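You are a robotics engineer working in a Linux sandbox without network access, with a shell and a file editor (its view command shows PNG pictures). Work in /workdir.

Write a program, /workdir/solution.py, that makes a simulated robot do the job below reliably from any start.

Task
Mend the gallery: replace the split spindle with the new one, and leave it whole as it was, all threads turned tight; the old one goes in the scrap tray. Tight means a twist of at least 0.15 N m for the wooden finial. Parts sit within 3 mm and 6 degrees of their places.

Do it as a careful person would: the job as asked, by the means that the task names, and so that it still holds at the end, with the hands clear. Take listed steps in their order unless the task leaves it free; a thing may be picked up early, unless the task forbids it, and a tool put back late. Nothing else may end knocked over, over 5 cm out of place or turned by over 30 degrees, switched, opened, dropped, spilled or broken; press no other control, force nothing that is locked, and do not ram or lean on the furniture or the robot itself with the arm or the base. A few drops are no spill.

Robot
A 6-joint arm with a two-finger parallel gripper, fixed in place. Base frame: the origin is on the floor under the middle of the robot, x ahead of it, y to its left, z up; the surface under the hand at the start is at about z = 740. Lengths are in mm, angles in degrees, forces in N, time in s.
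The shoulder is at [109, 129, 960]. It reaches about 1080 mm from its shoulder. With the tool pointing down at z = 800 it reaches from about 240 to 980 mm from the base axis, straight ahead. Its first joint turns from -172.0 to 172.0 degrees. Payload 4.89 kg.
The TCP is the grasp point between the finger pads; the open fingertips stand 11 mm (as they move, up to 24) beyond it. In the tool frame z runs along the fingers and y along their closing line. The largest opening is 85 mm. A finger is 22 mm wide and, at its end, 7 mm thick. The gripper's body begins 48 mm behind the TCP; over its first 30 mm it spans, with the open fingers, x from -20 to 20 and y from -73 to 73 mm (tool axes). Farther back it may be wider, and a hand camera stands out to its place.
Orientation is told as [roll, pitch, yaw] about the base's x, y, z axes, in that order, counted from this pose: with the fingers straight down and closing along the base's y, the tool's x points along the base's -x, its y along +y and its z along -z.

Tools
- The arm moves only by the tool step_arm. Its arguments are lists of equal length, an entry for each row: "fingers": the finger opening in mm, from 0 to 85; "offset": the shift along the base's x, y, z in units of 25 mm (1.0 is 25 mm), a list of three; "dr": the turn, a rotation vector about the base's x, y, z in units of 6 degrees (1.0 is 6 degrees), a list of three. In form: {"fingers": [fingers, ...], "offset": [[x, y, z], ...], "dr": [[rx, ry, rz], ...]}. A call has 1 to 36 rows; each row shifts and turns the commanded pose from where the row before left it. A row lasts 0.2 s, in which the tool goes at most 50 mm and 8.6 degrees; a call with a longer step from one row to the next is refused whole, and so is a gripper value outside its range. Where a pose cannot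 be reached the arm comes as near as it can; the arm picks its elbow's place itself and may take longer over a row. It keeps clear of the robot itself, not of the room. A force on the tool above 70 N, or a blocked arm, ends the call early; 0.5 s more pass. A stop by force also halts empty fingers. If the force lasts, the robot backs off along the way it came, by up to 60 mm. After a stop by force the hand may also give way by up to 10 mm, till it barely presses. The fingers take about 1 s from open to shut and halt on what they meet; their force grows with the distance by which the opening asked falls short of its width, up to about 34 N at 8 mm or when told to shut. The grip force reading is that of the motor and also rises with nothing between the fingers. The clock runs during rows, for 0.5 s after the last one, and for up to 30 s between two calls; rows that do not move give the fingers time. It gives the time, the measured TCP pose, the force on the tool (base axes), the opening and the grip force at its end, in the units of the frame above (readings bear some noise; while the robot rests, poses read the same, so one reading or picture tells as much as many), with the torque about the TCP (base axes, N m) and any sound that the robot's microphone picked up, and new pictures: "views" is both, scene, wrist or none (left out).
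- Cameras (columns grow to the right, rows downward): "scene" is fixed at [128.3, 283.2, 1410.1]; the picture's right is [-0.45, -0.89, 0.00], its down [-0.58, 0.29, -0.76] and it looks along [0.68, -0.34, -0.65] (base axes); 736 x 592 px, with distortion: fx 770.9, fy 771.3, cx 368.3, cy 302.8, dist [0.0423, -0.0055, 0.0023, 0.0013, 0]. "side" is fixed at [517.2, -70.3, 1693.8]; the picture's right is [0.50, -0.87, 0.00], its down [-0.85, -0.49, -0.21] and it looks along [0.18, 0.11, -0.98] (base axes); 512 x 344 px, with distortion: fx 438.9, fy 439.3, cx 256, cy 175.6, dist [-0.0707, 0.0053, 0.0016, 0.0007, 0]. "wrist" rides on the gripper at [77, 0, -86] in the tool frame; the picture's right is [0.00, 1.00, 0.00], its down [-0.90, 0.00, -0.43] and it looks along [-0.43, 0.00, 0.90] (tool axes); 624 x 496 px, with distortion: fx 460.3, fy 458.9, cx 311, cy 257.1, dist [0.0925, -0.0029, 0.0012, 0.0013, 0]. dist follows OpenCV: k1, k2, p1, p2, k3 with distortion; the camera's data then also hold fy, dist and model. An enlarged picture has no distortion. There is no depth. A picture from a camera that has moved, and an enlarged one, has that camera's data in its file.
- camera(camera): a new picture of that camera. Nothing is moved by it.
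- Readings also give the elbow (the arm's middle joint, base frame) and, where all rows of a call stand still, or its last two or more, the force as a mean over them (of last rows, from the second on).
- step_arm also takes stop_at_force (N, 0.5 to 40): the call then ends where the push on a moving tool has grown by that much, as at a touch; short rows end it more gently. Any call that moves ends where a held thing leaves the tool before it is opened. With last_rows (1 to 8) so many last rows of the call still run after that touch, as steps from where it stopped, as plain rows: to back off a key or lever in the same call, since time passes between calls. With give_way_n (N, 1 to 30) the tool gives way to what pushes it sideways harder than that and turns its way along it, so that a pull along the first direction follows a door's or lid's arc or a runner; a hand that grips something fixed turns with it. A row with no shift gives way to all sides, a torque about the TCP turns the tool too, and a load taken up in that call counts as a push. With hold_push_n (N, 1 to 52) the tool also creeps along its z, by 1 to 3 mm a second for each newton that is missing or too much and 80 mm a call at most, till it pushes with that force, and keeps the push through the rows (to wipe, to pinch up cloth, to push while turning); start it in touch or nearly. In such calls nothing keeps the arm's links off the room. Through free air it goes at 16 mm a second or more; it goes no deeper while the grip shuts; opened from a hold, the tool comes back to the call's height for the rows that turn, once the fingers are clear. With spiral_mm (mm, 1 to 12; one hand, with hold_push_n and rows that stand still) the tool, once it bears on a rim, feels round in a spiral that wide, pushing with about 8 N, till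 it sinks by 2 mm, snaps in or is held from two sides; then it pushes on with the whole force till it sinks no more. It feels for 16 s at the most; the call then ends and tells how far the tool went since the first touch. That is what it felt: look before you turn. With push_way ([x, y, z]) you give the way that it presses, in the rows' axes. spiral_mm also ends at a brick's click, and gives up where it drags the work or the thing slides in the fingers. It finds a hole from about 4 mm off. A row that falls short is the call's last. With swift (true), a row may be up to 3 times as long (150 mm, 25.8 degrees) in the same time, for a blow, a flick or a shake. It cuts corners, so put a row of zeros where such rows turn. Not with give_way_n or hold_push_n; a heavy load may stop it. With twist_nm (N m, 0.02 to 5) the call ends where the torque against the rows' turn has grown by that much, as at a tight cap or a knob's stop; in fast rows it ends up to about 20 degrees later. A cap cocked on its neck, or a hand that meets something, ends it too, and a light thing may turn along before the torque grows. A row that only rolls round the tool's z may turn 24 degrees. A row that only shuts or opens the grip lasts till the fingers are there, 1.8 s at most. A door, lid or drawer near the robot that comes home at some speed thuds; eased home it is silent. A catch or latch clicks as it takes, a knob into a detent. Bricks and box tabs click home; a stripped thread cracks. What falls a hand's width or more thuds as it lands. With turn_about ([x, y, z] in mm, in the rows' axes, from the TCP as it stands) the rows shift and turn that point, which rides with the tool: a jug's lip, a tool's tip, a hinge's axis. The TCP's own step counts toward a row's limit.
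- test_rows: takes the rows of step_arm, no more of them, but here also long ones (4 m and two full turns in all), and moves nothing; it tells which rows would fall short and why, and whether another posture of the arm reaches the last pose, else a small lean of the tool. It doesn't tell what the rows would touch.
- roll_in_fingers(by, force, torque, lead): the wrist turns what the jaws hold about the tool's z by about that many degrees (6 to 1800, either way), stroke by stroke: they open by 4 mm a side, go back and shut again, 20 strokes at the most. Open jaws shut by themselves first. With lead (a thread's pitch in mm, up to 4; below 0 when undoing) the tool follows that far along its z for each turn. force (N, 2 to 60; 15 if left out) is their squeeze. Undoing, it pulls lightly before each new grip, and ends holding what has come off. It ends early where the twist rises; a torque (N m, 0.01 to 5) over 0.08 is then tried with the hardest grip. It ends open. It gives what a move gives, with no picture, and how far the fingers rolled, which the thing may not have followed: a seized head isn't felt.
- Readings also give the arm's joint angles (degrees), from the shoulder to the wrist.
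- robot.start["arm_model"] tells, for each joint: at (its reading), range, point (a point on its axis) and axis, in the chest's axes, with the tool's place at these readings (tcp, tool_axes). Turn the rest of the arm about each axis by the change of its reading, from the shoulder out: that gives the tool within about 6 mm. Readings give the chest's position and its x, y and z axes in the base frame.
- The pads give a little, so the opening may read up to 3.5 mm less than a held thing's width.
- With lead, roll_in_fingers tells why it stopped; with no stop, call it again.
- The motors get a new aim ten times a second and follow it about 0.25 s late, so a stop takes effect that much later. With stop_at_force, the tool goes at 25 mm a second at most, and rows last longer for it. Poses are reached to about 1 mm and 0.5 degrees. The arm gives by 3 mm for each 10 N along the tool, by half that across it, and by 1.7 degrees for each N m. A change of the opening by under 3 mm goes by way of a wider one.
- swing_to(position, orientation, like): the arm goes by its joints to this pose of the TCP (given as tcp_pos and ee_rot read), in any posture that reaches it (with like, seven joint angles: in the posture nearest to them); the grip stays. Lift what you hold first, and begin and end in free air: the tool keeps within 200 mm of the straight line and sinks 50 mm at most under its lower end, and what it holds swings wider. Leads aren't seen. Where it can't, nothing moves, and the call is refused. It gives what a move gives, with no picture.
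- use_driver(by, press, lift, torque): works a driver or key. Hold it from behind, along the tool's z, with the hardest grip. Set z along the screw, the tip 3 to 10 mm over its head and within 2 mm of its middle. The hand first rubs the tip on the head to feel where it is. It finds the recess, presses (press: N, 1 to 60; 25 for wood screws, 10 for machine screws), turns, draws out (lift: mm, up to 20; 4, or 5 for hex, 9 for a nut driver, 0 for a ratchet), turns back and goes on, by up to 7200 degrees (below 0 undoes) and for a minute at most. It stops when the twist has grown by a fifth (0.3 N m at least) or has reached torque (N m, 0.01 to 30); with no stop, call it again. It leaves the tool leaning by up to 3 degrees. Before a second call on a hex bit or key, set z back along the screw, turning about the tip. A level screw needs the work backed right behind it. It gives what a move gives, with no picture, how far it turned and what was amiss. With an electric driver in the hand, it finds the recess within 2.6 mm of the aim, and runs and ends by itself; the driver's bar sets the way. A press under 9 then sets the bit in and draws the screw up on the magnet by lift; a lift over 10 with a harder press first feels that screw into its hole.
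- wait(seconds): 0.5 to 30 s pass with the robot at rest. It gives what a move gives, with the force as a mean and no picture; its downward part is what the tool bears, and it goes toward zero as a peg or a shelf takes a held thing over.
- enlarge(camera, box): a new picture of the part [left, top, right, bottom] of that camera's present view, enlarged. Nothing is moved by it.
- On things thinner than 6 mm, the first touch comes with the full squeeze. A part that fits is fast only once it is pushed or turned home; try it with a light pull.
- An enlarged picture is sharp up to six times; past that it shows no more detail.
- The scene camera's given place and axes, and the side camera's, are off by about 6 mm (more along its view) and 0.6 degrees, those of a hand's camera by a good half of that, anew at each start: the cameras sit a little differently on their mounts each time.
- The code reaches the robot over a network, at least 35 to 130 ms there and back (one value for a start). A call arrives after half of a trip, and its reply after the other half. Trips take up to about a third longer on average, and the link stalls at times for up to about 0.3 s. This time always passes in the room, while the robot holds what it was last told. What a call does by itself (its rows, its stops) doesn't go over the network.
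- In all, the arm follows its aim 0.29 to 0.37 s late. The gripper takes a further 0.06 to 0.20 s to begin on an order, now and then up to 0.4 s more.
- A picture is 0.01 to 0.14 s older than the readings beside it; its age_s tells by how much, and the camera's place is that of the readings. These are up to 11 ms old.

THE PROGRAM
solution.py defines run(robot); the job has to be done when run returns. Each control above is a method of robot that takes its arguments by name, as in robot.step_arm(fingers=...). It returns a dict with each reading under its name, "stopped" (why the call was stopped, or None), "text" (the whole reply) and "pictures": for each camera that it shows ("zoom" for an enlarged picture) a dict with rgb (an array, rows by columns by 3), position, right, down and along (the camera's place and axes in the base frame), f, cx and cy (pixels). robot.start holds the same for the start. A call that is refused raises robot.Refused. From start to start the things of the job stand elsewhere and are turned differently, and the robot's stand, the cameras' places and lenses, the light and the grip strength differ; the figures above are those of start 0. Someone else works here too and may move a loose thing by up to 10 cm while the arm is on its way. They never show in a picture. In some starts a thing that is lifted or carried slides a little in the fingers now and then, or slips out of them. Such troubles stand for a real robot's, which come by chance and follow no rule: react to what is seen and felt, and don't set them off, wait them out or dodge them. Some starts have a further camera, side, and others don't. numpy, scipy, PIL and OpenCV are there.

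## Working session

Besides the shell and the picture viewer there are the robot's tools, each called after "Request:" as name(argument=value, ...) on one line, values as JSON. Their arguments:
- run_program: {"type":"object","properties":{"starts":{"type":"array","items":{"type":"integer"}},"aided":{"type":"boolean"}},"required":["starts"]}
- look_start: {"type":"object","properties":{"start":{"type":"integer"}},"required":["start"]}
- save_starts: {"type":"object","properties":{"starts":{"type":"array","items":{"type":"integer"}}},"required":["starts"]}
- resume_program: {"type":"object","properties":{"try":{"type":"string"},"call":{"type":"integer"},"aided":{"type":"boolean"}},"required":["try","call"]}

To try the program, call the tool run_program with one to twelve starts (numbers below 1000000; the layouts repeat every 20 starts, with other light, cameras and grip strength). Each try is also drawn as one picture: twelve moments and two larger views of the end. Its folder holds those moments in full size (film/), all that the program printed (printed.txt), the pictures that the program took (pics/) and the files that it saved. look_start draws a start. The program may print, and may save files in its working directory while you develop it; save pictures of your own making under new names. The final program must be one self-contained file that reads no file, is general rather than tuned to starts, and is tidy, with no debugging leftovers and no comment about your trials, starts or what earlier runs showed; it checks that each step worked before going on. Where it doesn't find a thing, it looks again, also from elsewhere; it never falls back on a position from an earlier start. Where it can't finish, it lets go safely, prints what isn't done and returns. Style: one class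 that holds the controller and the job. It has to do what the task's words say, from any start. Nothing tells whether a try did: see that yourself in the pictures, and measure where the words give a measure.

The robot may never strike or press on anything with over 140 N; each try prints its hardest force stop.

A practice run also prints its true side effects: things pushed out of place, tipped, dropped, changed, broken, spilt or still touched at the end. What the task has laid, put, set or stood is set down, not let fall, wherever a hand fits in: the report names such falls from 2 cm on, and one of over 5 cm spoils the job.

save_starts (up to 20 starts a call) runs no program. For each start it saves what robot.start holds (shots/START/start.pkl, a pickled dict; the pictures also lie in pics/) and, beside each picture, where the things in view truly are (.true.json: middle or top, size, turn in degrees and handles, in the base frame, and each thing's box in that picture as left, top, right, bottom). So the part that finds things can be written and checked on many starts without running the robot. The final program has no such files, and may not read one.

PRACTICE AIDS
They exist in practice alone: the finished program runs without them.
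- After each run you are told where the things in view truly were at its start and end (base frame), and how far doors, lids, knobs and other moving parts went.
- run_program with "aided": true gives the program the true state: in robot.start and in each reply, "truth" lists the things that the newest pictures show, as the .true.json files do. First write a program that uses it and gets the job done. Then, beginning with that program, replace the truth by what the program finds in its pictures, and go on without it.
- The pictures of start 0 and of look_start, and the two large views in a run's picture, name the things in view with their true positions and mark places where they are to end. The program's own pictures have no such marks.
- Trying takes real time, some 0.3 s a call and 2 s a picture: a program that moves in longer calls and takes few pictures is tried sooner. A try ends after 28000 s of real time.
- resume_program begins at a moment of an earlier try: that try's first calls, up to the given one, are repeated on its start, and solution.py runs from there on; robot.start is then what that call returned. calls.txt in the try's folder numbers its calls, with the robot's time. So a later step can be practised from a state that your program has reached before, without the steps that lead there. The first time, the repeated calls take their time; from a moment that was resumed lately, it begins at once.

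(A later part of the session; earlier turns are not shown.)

Request:
run_program(starts=[0,2,6,9,12,16], aided=true)

```text
start 0: the program ran to its end; ended at 730 s after 379 calls; force stops 0; side effects: none; picture: runs/016_start0/film.png
truly, at the start (base frame, mm): spindle middle [639.0, 146.0, 803.0], turned -45.0 degrees; spindle middle [491.0, 124.0, 794.0], turned -45.0 degrees; spindle middle [689.0, 95.0, 803.0], turned -45.0 degrees; spindle middle [715.0, 70.0, 803.0], turned -45.0 degrees; spindle middle [740.0, 45.0, 803.0], turned -45.0 degrees; gallery hand rail middle [689.0, 95.0, 848.0], turned -45.0 degrees; wooden finial middle [612.0, 173.0, 875.0], turned -45.0 degrees; wooden finial middle [767.0, 18.0, 875.0], turned -45.0 degrees; split spindle middle [664.0, 121.0, 803.0], turned -45.0 degrees; scrap tray top [810.0, -124.0, 744.0], turned -45.0 degrees; scrap tray middle [810.0, -124.0, 753.0], turned -45.0 degrees
truly, at the end (base frame, mm): spindle middle [638.0, 146.0, 803.0], turned -45.0 degrees; spindle middle [664.0, 121.0, 803.0], turned -59.0 degrees; spindle middle [689.0, 95.0, 803.0], turned -45.0 degrees; spindle middle [715.0, 70.0, 803.0], turned -45.0 degrees; spindle middle [740.0, 45.0, 803.0], turned -45.0 degrees; gallery hand rail middle [689.0, 95.0, 848.0], turned -45.0 degrees; wooden finial middle [612.0, 173.0, 875.0], turned 139.0 degrees; wooden finial middle [767.0, 18.0, 875.0], turned 126.0 degrees; split spindle middle [815.0, -135.0, 751.0], turned 136.0 degrees; scrap tray top [810.0, -123.0, 744.0], turned -45.0 degrees; scrap tray middle [810.0, -123.0, 753.0], turned -45.0 degrees; gallery leaflet middle [908.0, 177.0, 873.0], turned -61.0 degrees
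.1  0.4 -1.1] turn=[0.2 0.2 0.4]
      fit share=0.99 moved=[ 0.1 -0.1 -0. ] turn=[0.  0.  0.1]
  measure['right finial', '', ''] t=589.7 call=320 hand=[ 156.5 -141.8  199.7] y90.0 t0.2 o=85.0 F=[ 0.6 -0.2  0.7] r=True pose=[ 111.2 -140.3   -1.3] y44.7 t0.0 loose cpu=0.4
 locate['right finial'] t=589.7 call=320 hand=[ 156.5 -141.8  199.7] y90.0 t0.2 o=85.0 F=[ 0.6 -0.2  0.7] r= pose=[ 111.2 -140.3   -1.3] y44.7 t0.0 loose cpu=0.4
 pick['right finial'] t=601.1 call=328 hand=[ 111.1 -140.5   54.1] y90.1 t0.0 o=22.9 F=[0.1 0.4 0.3] r= pose=[ 111.1 -140.1   25.5] y90.1 t0.0 held cpu=0.3
      held truth wooden finial [ 0.3 -0.1  1.6] 0 0
      fit share=0.79 moved=[-0.3 -0.3  2.2] turn=[-0.4  0.4 -0. ]
 check_grip[] t=601.1 call=329 hand=[ 111.1 -140.5   54.1] y90.1 t0.0 o=22.9 F=[0.1 0.4 0.3] r= pose=[ 111.1 -140.1   25.5] y90.1 t0.0 held cpu=0.1
  touch[20, 4] t=610.4 call=333 hand=[110.2  -0.  148.4] y-157.7 t0.2 o=22.9 F=[-0.5  0.3  1.4] r=True  cpu=0.0
  press[6, 3] t=627.7 call=334 hand=[110.2  -0.2 148.1] y-156.5 t0.3 o=22.6 F=[ 0.5 -0.1  4.7] r=  cpu=0.0
     roll -314 dz=-1.2 F=[3.4 1.6 3.7] T=0.0 j6=146.0 
  comes_free[] t=635.3 call=338 hand=[110.   -0.1 146.9] y-110.4 t0.6 o=22.6 F=[ 0.2  3.8 -2.2] r=False  cpu=0.0
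 start_thread['right finial'] t=635.3 call=338 hand=[110.   -0.1 146.9] y-110.4 t0.6 o=22.6 F=[ 0.2  3.8 -2.2] r=  cpu=0.1
     roll -334 dz=-1.0 F=[0.7 0.7 0.1] T=0.01 j6=167.1 
     roll -334 dz=-1.1 F=[-5.  -0.7  0.7] T=0.02 j6=167.3 
     roll -334 dz=-0.6 F=[ 0.3  0.5 -2. ] T=-0.01 j6=166.9 
     roll -334 dz=-0.9 F=[4.8 1.3 0. ] T=0.04 j6=167.4 
     roll -334 dz=-1.1 F=[-5.9 -0.3  0.5] T=0.02 j6=167.0 
      STOP step_arm stopped in row 10: the torque grew by the amount asked; the commanded pose is now the measured one
     roll -334 dz=-0.7 F=[-1.5  1.2  0. ] T=-0.06 j6=13.2 stopped in row 10: the torque grew by the amount asked; the 
      STOP roll_in_fingers the twist at the wrist rose to the torque asked for
 strong_roll[] t=717.8 call=369 hand=[110.1  -0.4 145.4] y67.6 t0.2 o=34.9 F=[-0.1  0.  -0.1] r=the twist at the wrist rose to the torque asked for  cpu=0.0
      fit share=0.96 moved=[-0.1 -0.1  0.2] turn=[-0.1 -0.1  0. ]
 check_home['right finial'] t=725.5 call=376 hand=[ 147.6 -100.4  148.7] y89.8 t45.1 o=85.1 F=[-0.3  0.5  0.3] r= pose=[110.   0. 115.] y0.0 t0.0 placed cpu=0.2
screw_on['right finial'] t=725.5 call=376 hand=[ 147.6 -100.4  148.7] y89.8 t45.1 o=85.1 F=[-0.3  0.5  0.3] r=  cpu=1.2
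The gallery is mended.

start 2: the program ran to its end; ended at 724 s after 376 calls; force stops 0; side effects: none; picture: runs/016_start2/film.png
truly, at the start (base frame, mm): spindle middle [298.0, 605.0, 803.0], turned 0.0 degrees; spindle middle [210.0, 485.0, 794.0], turned 0.0 degrees; spindle middle [370.0, 605.0, 803.0], turned 0.0 degrees; spindle middle [406.0, 605.0, 803.0], turned 0.0 degrees; spindle middle [442.0, 605.0, 803.0], turned 0.0 degrees; gallery hand rail middle [370.0, 605.0, 848.0], turned 0.0 degrees; wooden finial middle [260.0, 605.0, 875.0], turned 0.0 degrees; wooden finial middle [480.0, 605.0, 875.0], turned 0.0 degrees; split spindle middle [334.0, 605.0, 803.0], turned 0.0 degrees; scrap tray top [291.0, 471.0, 744.0], turned 5.0 degrees; scrap tray middle [291.0, 471.0, 753.0], turned 5.0 degrees
truly, at the end (base frame, mm): spindle middle [298.0, 605.0, 803.0], turned 0.0 degrees; spindle middle [334.0, 605.0, 803.0], turned -16.0 degrees; spindle middle [370.0, 605.0, 803.0], turned 0.0 degrees; spindle middle [406.0, 605.0, 803.0], turned 0.0 degrees; spindle middle [442.0, 605.0, 803.0], turned 0.0 degrees; gallery hand rail middle [370.0, 604.0, 848.0], turned 0.0 degrees; wooden finial middle [260.0, 605.0, 875.0], turned -46.0 degrees; wooden finial middle [480.0, 605.0, 875.0], turned 157.0 degrees; split spindle middle [291.0, 469.0, 751.0], turned 178.0 degrees; scrap tray top [291.0, 471.0, 744.0], turned 5.0 degrees; scrap tray middle [291.0, 471.0, 753.0], turned 5.0 degrees
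4 call=318 hand=[ 157.3 -171.5  197.6] y90.0 t0.2 o=84.7 F=[ 0.8 -1.1  0.4] r=True pose=[ 110.9 -170.4   -0.2] y88.6 t0.0 loose cpu=0.5
 locate['right finial'] t=596.4 call=318 hand=[ 157.3 -171.5  197.6] y90.0 t0.2 o=84.7 F=[ 0.8 -1.1  0.4] r= pose=[ 110.9 -170.4   -0.2] y88.6 t0.0 loose cpu=0.5
 pick['right finial'] t=608.6 call=326 hand=[ 111.6 -169.3   53.7] y90.0 t0.1 o=23.6 F=[ 0.6  0.1 -0.1] r= pose=[ 111.7 -169.8   24.4] y90.0 t0.1 held cpu=0.4
      held truth wooden finial [-0.4 -0.7 -0.6] 0 0
      fit share=0.85 moved=[ 0.1 -0.1  0.5] turn=[-0.7  0.  -0. ]
 check_grip[] t=608.6 call=327 hand=[ 111.6 -169.3   53.7] y90.0 t0.1 o=23.6 F=[ 0.6  0.1 -0.1] r= pose=[ 111.7 -169.8   24.4] y90.0 t0.1 held cpu=0.1
  touch[20, 4] t=617.9 call=331 hand=[109.6   0.  149.9] y-148.0 t0.2 o=23.6 F=[-1.8  2.1 -0.5] r=True  cpu=0.0
      STOP step_arm stopped in row 5: it sank and bears again, or is held from two sides; the commanded pose is now the measured one
  press[6, 3] t=623.0 call=332 hand=[109.6   0.1 149.8] y-148.1 t0.1 o=23.0 F=[-1.9  1.   5.6] r=  cpu=0.0
     roll -314 dz=-0.6 F=[ 1.  -2.6  4.4] T=0.02 j6=147.0 
  comes_free[] t=630.7 call=336 hand=[110.   -0.2 149.2] y-102.1 t0.2 o=23.0 F=[ 3.9 -0.8  0.9] r=False  cpu=0.0
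 start_thread['right finial'] t=630.7 call=336 hand=[110.   -0.2 149.2] y-102.1 t0.2 o=23.0 F=[ 3.9 -0.8  0.9] r=  cpu=0.1
     roll -334 dz=-0.7 F=[-0.7  0.7 -2.9] T=0.0 j6=167.2 
     roll -334 dz=-0.9 F=[2.7 3.6 0.9] T=0.03 j6=167.1 
     roll -334 dz=-0.8 F=[-0.9 -0.2  0.2] T=0.01 j6=166.9 
     roll -334 dz=-1.0 F=[ 2.7  2.  -0.2] T=0.01 j6=167.2 
     roll -334 dz=-1.0 F=[-2.3 -2.8  0.2] T=0.03 j6=167.3 
      STOP step_arm stopped in row 9: the torque grew by the amount asked; the commanded pose is now the measured one
     roll -334 dz=-0.7 F=[-1.3 -0.1 -0.9] T=-0.07 j6=6.1 stopped in row 9: the torque grew by the amount asked; the c
      STOP roll_in_fingers the twist at the wrist rose to the torque asked for
 strong_roll[] t=710.9 call=366 hand=[109.9   0.4 144.4] y22.2 t0.1 o=34.1 F=[ 0.1  0.1 -0.1] r=the twist at the wrist rose to the torque asked for  cpu=0.0
      fit share=0.98 moved=[0.3 0.9 0. ] turn=[-0. -0.  0.]
 check_home['right finial'] t=719.6 call=373 hand=[ 148.9 -100.7  150.4] y89.8 t45.1 o=85.2 F=[ 0.2 -0.8  0.1] r= pose=[110.   0. 115.] y0.0 t0.0 placed cpu=0.2
screw_on['right finial'] t=719.6 call=373 hand=[ 148.9 -100.7  150.4] y89.8 t45.1 o=85.2 F=[ 0.2 -0.8  0.1] r=  cpu=1.4
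The gallery is mended.

start 6: the program ran to its end; ended at 700 s after 374 calls; force stops 0; side effects: none; picture: runs/016_start6/film.png
truly, at the start (base frame, mm): spindle middle [398.0, 705.0, 803.0], turned 0.0 degrees; spindle middle [310.0, 585.0, 794.0], turned 0.0 degrees; spindle middle [470.0, 705.0, 803.0], turned 0.0 degrees; spindle middle [506.0, 705.0, 803.0], turned 0.0 degrees; spindle middle [542.0, 705.0, 803.0], turned 0.0 degrees; gallery hand rail middle [470.0, 705.0, 848.0], turned 0.0 degrees; wooden finial middle [360.0, 705.0, 875.0], turned 0.0 degrees; wooden finial middle [580.0, 705.0, 875.0], turned 0.0 degrees; split spindle middle [434.0, 705.0, 803.0], turned 0.0 degrees; scrap tray top [710.0, 635.0, 744.0], turned 0.0 degrees
truly, at the end (base frame, mm): spindle middle [398.0, 705.0, 803.0], turned 0.0 degrees; spindle middle [434.0, 705.0, 803.0], turned 16.0 degrees; spindle middle [470.0, 705.0, 803.0], turned 0.0 degrees; spindle middle [506.0, 705.0, 803.0], turned 0.0 degrees; spindle middle [542.0, 705.0, 803.0], turned 0.0 degrees; gallery hand rail middle [470.0, 705.0, 848.0], turned 0.0 degrees; wooden finial middle [360.0, 705.0, 875.0], turned -170.0 degrees; wooden finial middle [580.0, 705.0, 875.0], turned 152.0 degrees; split spindle middle [711.0, 615.0, 751.0], turned 164.0 degrees; scrap tray top [710.0, 635.0, 744.0], turned 0.0 degrees; scrap tray middle [710.0, 635.0, 753.0], turned 0.0 degrees
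 0.2 -0.4  1.1] turn=[ 0.4  0.3 -0. ]
      fit share=1.00 moved=[ 0.1 -0.1  0.1] turn=[ 0.  0. -0.]
  measure['right finial', '', ''] t=562.2 call=312 hand=[ 156.5 -140.   198.7] y89.8 t0.1 o=85.1 F=[0.5 0.5 0.3] r=True pose=[ 110.4 -141.3    0.7] y89.4 t0.0 loose cpu=0.4
 locate['right finial'] t=562.2 call=312 hand=[ 156.5 -140.   198.7] y89.8 t0.1 o=85.1 F=[0.5 0.5 0.3] r= pose=[ 110.4 -141.3    0.7] y89.4 t0.0 loose cpu=0.4
 pick['right finial'] t=573.6 call=320 hand=[ 110.  -141.    55.1] y89.8 t0.1 o=22.8 F=[ 0.2 -0.8 -0.3] r= pose=[ 110.1 -141.4   25.8] y89.8 t0.1 held cpu=0.3
      held truth wooden finial [-0.1 -0.2 -1.8] 0 0
      fit share=0.75 moved=[-0.1 -0.4 -0.7] turn=[-0.1  0.  -0. ]
 check_grip[] t=573.6 call=321 hand=[ 110.  -141.    55.1] y89.8 t0.1 o=22.8 F=[ 0.2 -0.8 -0.3] r= pose=[ 110.1 -141.4   25.8] y89.8 t0.1 held cpu=0.1
  touch[20, 4] t=582.1 call=325 hand=[109.8   0.3 151.3] y-148.1 t0.2 o=22.8 F=[-0.3  0.7  0.9] r=True  cpu=0.0
  press[6, 3] t=599.4 call=326 hand=[109.5  -0.1 150.7] y-150.5 t0.4 o=22.8 F=[2.  1.7 4.5] r=  cpu=0.0
     roll -314 dz=-1.1 F=[10.5 14.7  5.4] T=0.0 j6=149.1 
  comes_free[] t=608.0 call=331 hand=[109.8  -0.4 149.7] y-104.1 t0.7 o=23.0 F=[12.8 14.1 -0.1] r=False  cpu=0.0
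 start_thread['right finial'] t=608.0 call=331 hand=[109.8  -0.4 149.7] y-104.1 t0.7 o=23.0 F=[12.8 14.1 -0.1] r=  cpu=0.1
     roll -334 dz=-1.3 F=[1.6 3.5 0.5] T=0.03 j6=167.3 
     roll -334 dz=-0.9 F=[2.6 4.8 0. ] T=0.02 j6=167.4 
     roll -334 dz=-0.9 F=[ 1.4  4.  -0.4] T=0.04 j6=167.3 
     roll -334 dz=-1.1 F=[ 1.4 -1.9 -0.6] T=-0.02 j6=167.1 
     roll -334 dz=-1.1 F=[ 2.6 -1.5  0.6] T=-0.04 j6=167.2 
      STOP step_arm stopped in row 10: the torque grew by the amount asked; the commanded pose is now the measured one
     roll -334 dz=-0.9 F=[-1.9  0.   0.1] T=-0.08 j6=13.8 stopped in row 10: the torque grew by the amount asked; the 
      STOP roll_in_fingers the twist at the wrist rose to the torque asked for
 strong_roll[] t=687.9 call=364 hand=[110.4   0.5 144.3] y18.6 t0.0 o=35.8 F=[-0.1  0.1 -0.1] r=the twist at the wrist rose to the torque asked for  cpu=0.0
      fit share=0.91 moved=[0.1 0.4 0. ] turn=[0.  0.1 0. ]
 check_home['right finial'] t=696.0 call=371 hand=[ 148.9 -101.   148.6] y89.7 t45.1 o=85.2 F=[ 0.6  0.  -0.4] r= pose=[110.   0. 115.] y0.0 t0.0 placed cpu=0.2
screw_on['right finial'] t=696.0 call=371 hand=[ 148.9 -101.   148.6] y89.7 t45.1 o=85.2 F=[ 0.6  0.  -0.4] r=  cpu=1.2
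The gallery is mended.

start 9: the program ran to its end; ended at 706 s after 368 calls; force stops 0; side effects: none; picture: runs/016_start9/film.png
truly, at the start (base frame, mm): spindle middle [348.0, 605.0, 803.0], turned 0.0 degrees; spindle middle [260.0, 485.0, 794.0], turned 0.0 degrees; spindle middle [420.0, 605.0, 803.0], turned 0.0 degrees; spindle middle [456.0, 605.0, 803.0], turned 0.0 degrees; spindle middle [492.0, 605.0, 803.0], turned 0.0 degrees; gallery hand rail middle [420.0, 605.0, 848.0], turned 0.0 degrees; wooden finial middle [310.0, 605.0, 875.0], turned 0.0 degrees; wooden finial middle [530.0, 605.0, 875.0], turned 0.0 degrees; split spindle middle [384.0, 605.0, 803.0], turned 0.0 degrees; scrap tray top [422.0, 487.0, 744.0], turned 100.0 degrees; scrap tray middle [422.0, 487.0, 753.0], turned 100.0 degrees
truly, at the end (base frame, mm): spindle middle [348.0, 605.0, 803.0], turned 0.0 degrees; spindle middle [384.0, 605.0, 803.0], turned 15.0 degrees; spindle middle [420.0, 605.0, 803.0], turned 0.0 degrees; spindle middle [456.0, 605.0, 803.0], turned 0.0 degrees; spindle middle [492.0, 605.0, 803.0], turned 0.0 degrees; gallery hand rail middle [420.0, 605.0, 848.0], turned 0.0 degrees; wooden finial middle [310.0, 605.0, 875.0], turned -20.0 degrees; wooden finial middle [530.0, 605.0, 875.0], turned 160.0 degrees; split spindle middle [422.0, 487.0, 751.0], turned -81.0 degrees; scrap tray top [422.0, 487.0, 744.0], turned 100.0 degrees; scrap tray middle [422.0, 487.0, 753.0], turned 100.0 degrees
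hand=[ 165.  -131.4  199.8] y90.0 t0.1 o=84.5 F=[-0.5 -0.5  0.7] r=True pose=[ 120.3 -130.6    1.9] y89.9 t0.0 loose cpu=0.5
 locate['right finial'] t=579.9 call=310 hand=[ 165.  -131.4  199.8] y90.0 t0.1 o=84.5 F=[-0.5 -0.5  0.7] r= pose=[ 120.3 -130.6    1.9] y89.9 t0.0 loose cpu=0.5
 pick['right finial'] t=591.9 call=318 hand=[ 120.4 -129.9   55.5] y90.0 t0.1 o=23.4 F=[ 0.7 -0.4 -0.7] r= pose=[ 120.4 -130.5   26.6] y90.0 t0.1 held cpu=0.5
      held truth wooden finial [ 0.8 -0.4 -2.3] 0 0
      fit share=0.82 moved=[-0.1  0.  -0.4] turn=[-0.4 -0.  -0. ]
 check_grip[] t=591.9 call=319 hand=[ 120.4 -129.9   55.5] y90.0 t0.1 o=23.4 F=[ 0.7 -0.4 -0.7] r= pose=[ 120.4 -130.5   26.6] y90.0 t0.1 held cpu=0.1
  touch[20, 4] t=600.6 call=323 hand=[109.8   0.1 151.9] y-151.2 t0.2 o=23.4 F=[-0.1  0.3  0.8] r=True  cpu=0.0
      STOP step_arm stopped in row 5: it sank and bears again, or is held from two sides; the commanded pose is now the measured one
  press[6, 3] t=607.7 call=324 hand=[109.7   0.  151.9] y-150.6 t0.5 o=23.4 F=[-0.7 -0.8  5.3] r=  cpu=0.0
     roll -314 dz=-1.1 F=[-1.6 -1.   4. ] T=0.0 j6=146.7 
  comes_free[] t=615.6 call=328 hand=[109.9  -0.2 150.8] y-104.5 t0.4 o=23.4 F=[ 0.1 -1.   0.9] r=False  cpu=0.0
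 start_thread['right finial'] t=615.6 call=328 hand=[109.9  -0.2 150.8] y-104.5 t0.4 o=23.4 F=[ 0.1 -1.   0.9] r=  cpu=0.1
     roll -334 dz=-1.0 F=[-0.4 -0.1  0.9] T=0.0 j6=167.0 
     roll -334 dz=-1.1 F=[ 0.3 -0.2  0.3] T=0.03 j6=167.0 
     roll -334 dz=-0.6 F=[ 0.2 -4.2  0.1] T=0.03 j6=167.2 
     roll -334 dz=-1.0 F=[-0.2 -1.3 -0.1] T=-0.01 j6=166.9 
     roll -334 dz=-0.8 F=[ 2.3 -2.4 -0.7] T=0.0 j6=167.1 
      STOP step_arm stopped in row 10: the torque grew by the amount asked; the commanded pose is now the measured one
     roll -334 dz=-1.0 F=[-0.8 -0.2 -0.7] T=-0.18 j6=16.7 stopped in row 10: the torque grew by the amount asked; the 
      STOP roll_in_fingers the twist at the wrist rose to the torque asked for
 strong_roll[] t=693.6 call=358 hand=[110.2   0.2 145.3] y36.7 t0.0 o=34.9 F=[-0.1 -0.1 -0.1] r=the twist at the wrist rose to the torque asked for  cpu=0.0
      fit share=0.96 moved=[-0.  -0.   0.3] turn=[ 0.  -0.2 -0. ]
 check_home['right finial'] t=701.8 call=365 hand=[ 150.2 -100.1  149.6] y89.9 t44.9 o=85.0 F=[ 0.7 -1.   0.5] r= pose=[110.   0. 115.] y-0.0 t0.0 placed cpu=0.2
screw_on['right finial'] t=701.8 call=365 hand=[ 150.2 -100.1  149.6] y89.9 t44.9 o=85.0 F=[ 0.7 -1.   0.5] r=  cpu=1.4
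The gallery is mended.

start 12: the program ran to its end; ended at 361 s after 210 calls; force stops 0; side effects: none; picture: runs/016_start12/film.png
truly, at the start (base frame, mm): spindle middle [505.0, -348.0, 803.0], turned -90.0 degrees; spindle middle [385.0, -260.0, 794.0], turned -90.0 degrees; spindle middle [505.0, -420.0, 803.0], turned -90.0 degrees; spindle middle [505.0, -456.0, 803.0], turned -90.0 degrees; spindle middle [505.0, -492.0, 803.0], turned -90.0 degrees; gallery hand rail middle [505.0, -420.0, 848.0], turned -90.0 degrees; wooden finial middle [505.0, -310.0, 875.0], turned -90.0 degrees; wooden finial middle [505.0, -530.0, 875.0], turned -90.0 degrees; split spindle middle [505.0, -384.0, 803.0], turned -90.0 degrees; scrap tray top [393.0, -477.0, 744.0], turned -14.0 degrees
truly, at the end (base frame, mm): spindle middle [505.0, -348.0, 803.0], turned -90.0 degrees; spindle middle [385.0, -260.0, 794.0], turned -90.0 degrees; spindle middle [505.0, -420.0, 803.0], turned -90.0 degrees; spindle middle [505.0, -456.0, 803.0], turned -90.0 degrees; spindle middle [505.0, -492.0, 803.0], turned -90.0 degrees; gallery hand rail middle [505.0, -419.0, 848.0], turned -90.0 degrees; wooden finial middle [375.0, -320.0, 760.0], turned 61.0 degrees; wooden finial middle [374.0, -590.0, 760.0], turned -17.0 degrees; split spindle middle [505.0, -384.0, 803.0], turned -90.0 degrees; scrap tray top [393.0, -477.0, 744.0], turned -14.0 degrees; scrap tray middle [393.0, -477.0, 753.0], turned -14.0 degrees; gallery leaflet middle [726.0, -543.0, 873.0], turned -94.0 degrees
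8  3.7] turn=[ 0.7 -1.   0.5]
      fit share=0.83 moved=[-0.3  0.4  0.2] turn=[ 0.   0.  -0.7]
 measure['hand rail', '', ''] t=329.1 call=185 hand=[ 48.7  30.3 199.1] y90.0 t0.0 o=85.2 F=[0.  0.1 0.2] r=True pose=[ 5.2 31.4  8.2] y0.6 t0.0 loose cpu=0.4
locate['hand rail'] t=329.1 call=185 hand=[ 48.7  30.3 199.1] y90.0 t0.0 o=85.2 F=[0.  0.1 0.2] r= pose=[ 5.2 31.4  8.2] y0.6 t0.0 loose cpu=0.4
!pick['hand rail'] t=329.1 call=185 hand=[ 48.7  30.3 199.1] y90.0 t0.0 o=85.2 F=[0.  0.1 0.2] RuntimeError('there is no room to take the hand rail')
take off the hand rail: there is no room to take the hand rail
find_tray[] t=336.1 call=190 hand=[  56.7 -111.1  187.5] y90.1 t0.1 o=85.2 F=[ 1.  -0.1 -0.6] r= [  55.5 -111.5    0. ] y-103.9 t0.0 cpu=0.5
      fit share=0.94 moved=[-0.  -1.  -0.6] turn=[-0.5  0.1 -0.3]
      fit share=0.87 moved=[ 0.1  0.7 -0.7] turn=[0.4 0.2 0.2]
      fit share=0.94 moved=[ 0.1 -0.   0.4] turn=[0. 0. 0.]
 measure['hand rail', '', ''] t=341.1 call=195 hand=[ 50.6  31.6 198.4] y90.1 t0.1 o=85.2 F=[-0.2  0.6  0.4] r=True pose=[ 6.3 31.4  8. ] y0.3 t0.0 loose cpu=0.4
locate['hand rail'] t=341.1 call=195 hand=[ 50.6  31.6 198.4] y90.1 t0.1 o=85.2 F=[-0.2  0.6  0.4] r= pose=[ 6.3 31.4  8. ] y0.3 t0.0 loose cpu=0.4
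!pick['hand rail'] t=341.1 call=195 hand=[ 50.6  31.6 198.4] y90.1 t0.1 o=85.2 F=[-0.2  0.6  0.4] RuntimeError('there is no room to take the hand rail')
take off the hand rail: there is no room to take the hand rail
find_tray[] t=348.0 call=200 hand=[  55.9 -111.2  187.3] y90.1 t0.1 o=85.2 F=[0.6 0.2 0.1] r= [  55.5 -111.5    0. ] y-103.9 t0.0 cpu=0.5
      fit share=0.89 moved=[-0.8  0.8  3.4] turn=[ 2.  -0.8  0.7]
      fit share=0.72 moved=[-0.8  2.1  2.5] turn=[ 2.2 -0.6  0.7]
      fit share=0.90 moved=[-0.4  0.2  0.1] turn=[ 0.   0.  -0.5]
 measure['hand rail', '', ''] t=353.1 call=205 hand=[ 51.8  31.  197.3] y89.6 t0.1 o=85.2 F=[-0.5 -0.6  0.8] r=True pose=[ 5.1 30.3 11.6] y0.5 t0.0 loose cpu=0.5
locate['hand rail'] t=353.1 call=205 hand=[ 51.8  31.  197.3] y89.6 t0.1 o=85.2 F=[-0.5 -0.6  0.8] r= pose=[ 5.1 30.3 11.6] y0.5 t0.0 loose cpu=0.5
!pick['hand rail'] t=353.1 call=205 hand=[ 51.8  31.  197.3] y89.6 t0.1 o=85.2 F=[-0.5 -0.6  0.8] RuntimeError('there is no room to take the hand rail')
take off the hand rail: there is no room to take the hand rail
Not done: take off the hand rail; lay the split spindle in the tray; set the new spindle in; put the hand rail back; screw on the left finial; screw on the right finial

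start 16: the program ran to its end; ended at 722 s after 364 calls; force stops 0; side effects: none; picture: runs/016_start16/film.png
truly, at the start (base frame, mm): spindle middle [605.0, -198.0, 803.0], turned -90.0 degrees; spindle middle [485.0, -110.0, 794.0], turned -90.0 degrees; spindle middle [605.0, -270.0, 803.0], turned -90.0 degrees; spindle middle [605.0, -306.0, 803.0], turned -90.0 degrees; spindle middle [605.0, -342.0, 803.0], turned -90.0 degrees; gallery hand rail middle [605.0, -270.0, 848.0], turned -90.0 degrees; wooden finial middle [605.0, -160.0, 875.0], turned -90.0 degrees; wooden finial middle [605.0, -380.0, 875.0], turned -90.0 degrees; split spindle middle [605.0, -234.0, 803.0], turned -90.0 degrees; scrap tray top [509.0, -409.0, 744.0], turned 3.0 degrees; scrap tray middle [509.0, -409.0, 753.0], turned 3.0 degrees
truly, at the end (base frame, mm): spindle middle [605.0, -198.0, 803.0], turned -90.0 degrees; spindle middle [605.0, -234.0, 803.0], turned -104.0 degrees; spindle middle [605.0, -270.0, 803.0], turned -90.0 degrees; spindle middle [605.0, -306.0, 803.0], turned -90.0 degrees; spindle middle [605.0, -342.0, 803.0], turned -90.0 degrees; gallery hand rail middle [606.0, -269.0, 848.0], turned -90.0 degrees; wooden finial middle [605.0, -160.0, 875.0], turned -135.0 degrees; wooden finial middle [605.0, -380.0, 875.0], turned 56.0 degrees; split spindle middle [515.0, -408.0, 751.0], turned -177.0 degrees; scrap tray top [509.0, -409.0, 744.0], turned 3.0 degrees; scrap tray middle [509.0, -409.0, 753.0], turned 3.0 degrees; gallery leaflet middle [837.0, -396.0, 873.0], turned -97.0 degrees
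all=307 hand=[ 205.2 -170.9  201.3] y90.2 t0.2 o=84.7 F=[-0.3 -0.3  0.1] r=True pose=[ 160.5 -169.4    1.1] y88.7 t0.0 loose cpu=0.6
 locate['right finial'] t=595.1 call=307 hand=[ 205.2 -170.9  201.3] y90.2 t0.2 o=84.7 F=[-0.3 -0.3  0.1] r= pose=[ 160.5 -169.4    1.1] y88.7 t0.0 loose cpu=0.6
 pick['right finial'] t=607.5 call=315 hand=[ 160.5 -169.2   54.8] y90.1 t0.3 o=23.1 F=[ 0.   1.  -0.1] r= pose=[ 160.4 -169.5   25.9] y90.1 t0.3 held cpu=0.5
      held truth wooden finial [ 0.  -0.3 -0.8] 0 0
      fit share=0.83 moved=[0.  0.1 0.3] turn=[-0.   0.3  0. ]
 check_grip[] t=607.5 call=316 hand=[ 160.5 -169.2   54.8] y90.1 t0.3 o=23.1 F=[ 0.   1.  -0.1] r= pose=[ 160.4 -169.5   25.9] y90.1 t0.3 held cpu=0.1
  touch[20, 4] t=616.5 call=320 hand=[110.3  -0.1 150.7] y-149.6 t0.1 o=23.1 F=[-1.2  0.  -0.1] r=True  cpu=0.0
      STOP step_arm stopped in row 5: it sank and bears again, or is held from two sides; the commanded pose is now the measured one
  press[6, 3] t=621.8 call=321 hand=[110.4  -0.1 150.7] y-149.6 t0.2 o=23.1 F=[-0.5 -0.2  5.7] r=  cpu=0.0
     roll -314 dz=-0.8 F=[-1.5 -0.5  4. ] T=0.04 j6=146.8 
  comes_free[] t=629.4 call=325 hand=[110.2   0.2 150. ] y-103.5 t0.1 o=22.7 F=[-3.9  2.5  0.1] r=False  cpu=0.0
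 start_thread['right finial'] t=629.4 call=325 hand=[110.2   0.2 150. ] y-103.5 t0.1 o=22.7 F=[-3.9  2.5  0.1] r=  cpu=0.1
     roll -334 dz=-1.0 F=[-2.2  1.6  0.6] T=0.0 j6=167.4 
     roll -334 dz=-0.9 F=[-2.4  3.   1.2] T=0.01 j6=167.2 
     roll -334 dz=-0.9 F=[-0.5 -0.2  0.1] T=0.02 j6=166.9 
     roll -334 dz=-0.8 F=[-0.5 -0.6  0.4] T=-0.03 j6=167.0 
     roll -334 dz=-0.9 F=[-0.7 -1.1 -1.2] T=0.01 j6=166.8 
      STOP step_arm stopped in row 10: the torque grew by the amount asked; the commanded pose is now the measured one
     roll -334 dz=-0.7 F=[-1.9  0.7  0.5] T=-0.05 j6=18.0 stopped in row 10: the torque grew by the amount asked; the 
      STOP roll_in_fingers the twist at the wrist rose to the torque asked for
 strong_roll[] t=709.1 call=354 hand=[111.4  -0.2 145.2] y12.0 t0.1 o=34.7 F=[-0.1 -0.  -0.1] r=the twist at the wrist rose to the torque asked for  cpu=0.0
      fit share=0.94 moved=[-0.9  0.2  0.3] turn=[-0.1 -0.  -0. ]
 check_home['right finial'] t=717.9 call=361 hand=[149.3 -98.4 148.7] y89.9 t44.9 o=85.2 F=[-0.1  0.2  0. ] r= pose=[110.   0. 115.] y0.0 t0.0 placed cpu=0.2
screw_on['right finial'] t=717.9 call=361 hand=[149.3 -98.4 148.7] y89.9 t44.9 o=85.2 F=[-0.1  0.2  0. ] r=  cpu=1.6
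The gallery is mended.
```

```bash
cd /workdir; cat > dev/ev.sh <<'EOF'
#!/bin/sh
# events of a run
for d in /workdir/runs/$1_start*; do f=$d/log.txt; [ -f $f ] || f=$d/printed.txt; echo "== $(basename $d) $(tail -1 $d/printed.txt | cut -c1-100)"; grep -E '^ *!|SOUND|left the tool|MOVED' $f | sed 's/ F=\[[^]]*\]//; s/RuntimeError//' | cut -c1-190 | head -${2:-8}; done
EOF
chmod +x dev/ev.sh; dev/ev.sh 016 5; grep -v "roll \|comes_free" runs/016_start12/printed.txt | cut -c1-200 | sed -n 20,40p
```

```text
== 016_start0 The gallery is mended.
== 016_start12 Not done: take off the hand rail; lay the split spindle in the tray; set the new spindle in; put the
!pick['hand rail'] t=301.9 call=163 hand=[ -0.8  -0.1 150.2] y-0.2 t0.2 o=0.1 ('the hand rail slipped from the fingers')
!pick['hand rail'] t=317.3 call=175 hand=[ 50.3  33.5 198.6] y89.9 t0.3 o=85.2 ('there is no room to take the hand rail')
!pick['hand rail'] t=329.1 call=185 hand=[ 48.7  30.3 199.1] y90.0 t0.0 o=85.2 ('there is no room to take the hand rail')
!pick['hand rail'] t=341.1 call=195 hand=[ 50.6  31.6 198.4] y90.1 t0.1 o=85.2 ('there is no room to take the hand rail')
!pick['hand rail'] t=353.1 call=205 hand=[ 51.8  31.  197.3] y89.6 t0.1 o=85.2 ('there is no room to take the hand rail')
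== 016_start16 The gallery is mended.
== 016_start2 The gallery is mended.
== 016_start6 The gallery is mended.
== 016_start9 The gallery is mended.
      fit share=0.86 moved=[-0.7 -0.1  0. ] turn=[-0.   0.6  0. ]
 check_grip[] t=276.6 call=149 hand=[ 169.2 -129.7   79.2] y90.1 t0.1 o=23.2 F=[ 0.6 -0.5  0.1] r= pose=[ 169.2 -129.7   50.2] y90.1 t0.1 held cpu=0.1
 touch[53, 3] t=281.9 call=151 hand=[ 170.1 -130.    30. ] y90.1 t0.1 o=23.2 F=[ 1.9  0.2 -0.5] r=True  cpu=0.0
 let_go[] t=284.9 call=153 hand=[ 169.8 -130.    74. ] y90.1 t0.1 o=36.6 F=[0.  0.5 0.1] r=  cpu=0.0
park['right finial'] t=284.9 call=153 hand=[ 169.8 -130.    74. ] y90.1 t0.1 o=36.6 F=[0.  0.5 0.1] r=  cpu=1.4
find_tray[] t=288.4 call=156 hand=[  54.9 -112.2  189.9] y90.1 t0.0 o=84.7 F=[-0.3  0.5  0.6] r= [  57.  -111.5    0. ] y-103.9 t0.0 cpu=0.6
!pick['hand rail'] t=301.9 call=163 hand=[ -0.8  -0.1 150.2] y-0.2 t0.2 o=0.1 F=[0.  0.3 0.1] RuntimeError('the hand rail slipped from the fingers')
take off the hand rail: the hand rail slipped from the fingers
find_tray[] t=309.4 call=167 hand=[  56.8 -111.3  189.4] y89.9 t0.5 o=85.2 F=[-0.2  0.8 -0.5] r= [  57.  -111.5    0. ] y-103.9 t0.0 cpu=0.5
      fit share=0.91 moved=[-2.7 -0.1  4. ] turn=[ 0.2 -1.2  0. ]
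      fit share=0.88 moved=[-1.4  1.6  4.1] turn=[ 2.7 -1.   0.9]
      fit share=0.92 moved=[-0.3  0.8  0.3] turn=[ 0.  0. -0.]
 measure['hand rail', '', ''] t=317.3 call=175 hand=[ 50.3  33.5 198.6] y89.9 t0.3 o=85.2 F=[-0.3  0.9  0. ] r=True pose=[ 3.9 31.   3.7] y0.3 t0.0 loose cpu=0.4
locate['hand rail'] t=317.3 call=175 hand=[ 50.3  33.5 198.6] y89.9 t0.3 o=85.2 F=[-0.3  0.9  0. ] r= pose=[ 3.9 31.   3.7] y0.3 t0.0 loose cpu=0.5
!pick['hand rail'] t=317.3 call=175 hand=[ 50.3  33.5 198.6] y89.9 t0.3 o=85.2 F=[-0.3  0.9  0. ] RuntimeError('there is no room to take the hand rail')
take off the hand rail: there is no room to take the hand rail
find_tray[] t=324.3 call=180 hand=[  56.6 -112.   188.8] y90.0 t0.1 o=85.2 F=[0.  0.9 0. ] r= [  57.  -111.5    0. ] y-103.9 t0.0 cpu=0.5
      fit share=0.84 moved=[ 0.6 -1.9  4.3] turn=[ 2.1 -0.9  1. ]
      fit share=0.78 moved=[-1.7 -0.8  3.7] turn=[ 0.7 -1.   0.5]
      fit share=0.83 moved=[-0.3  0.4  0.2] turn=[ 0.   0.  -0.7]
 measure['hand rail', '', ''] t=329.1 call=185 hand=[ 48.7  30.3 199.1] y90.0 t0.0 o=85.2 F=[0.  0.1 0.2] r=True pose=[ 5.2 31.4  8.2] y0.6 t0.0 loose cpu=0.4
```

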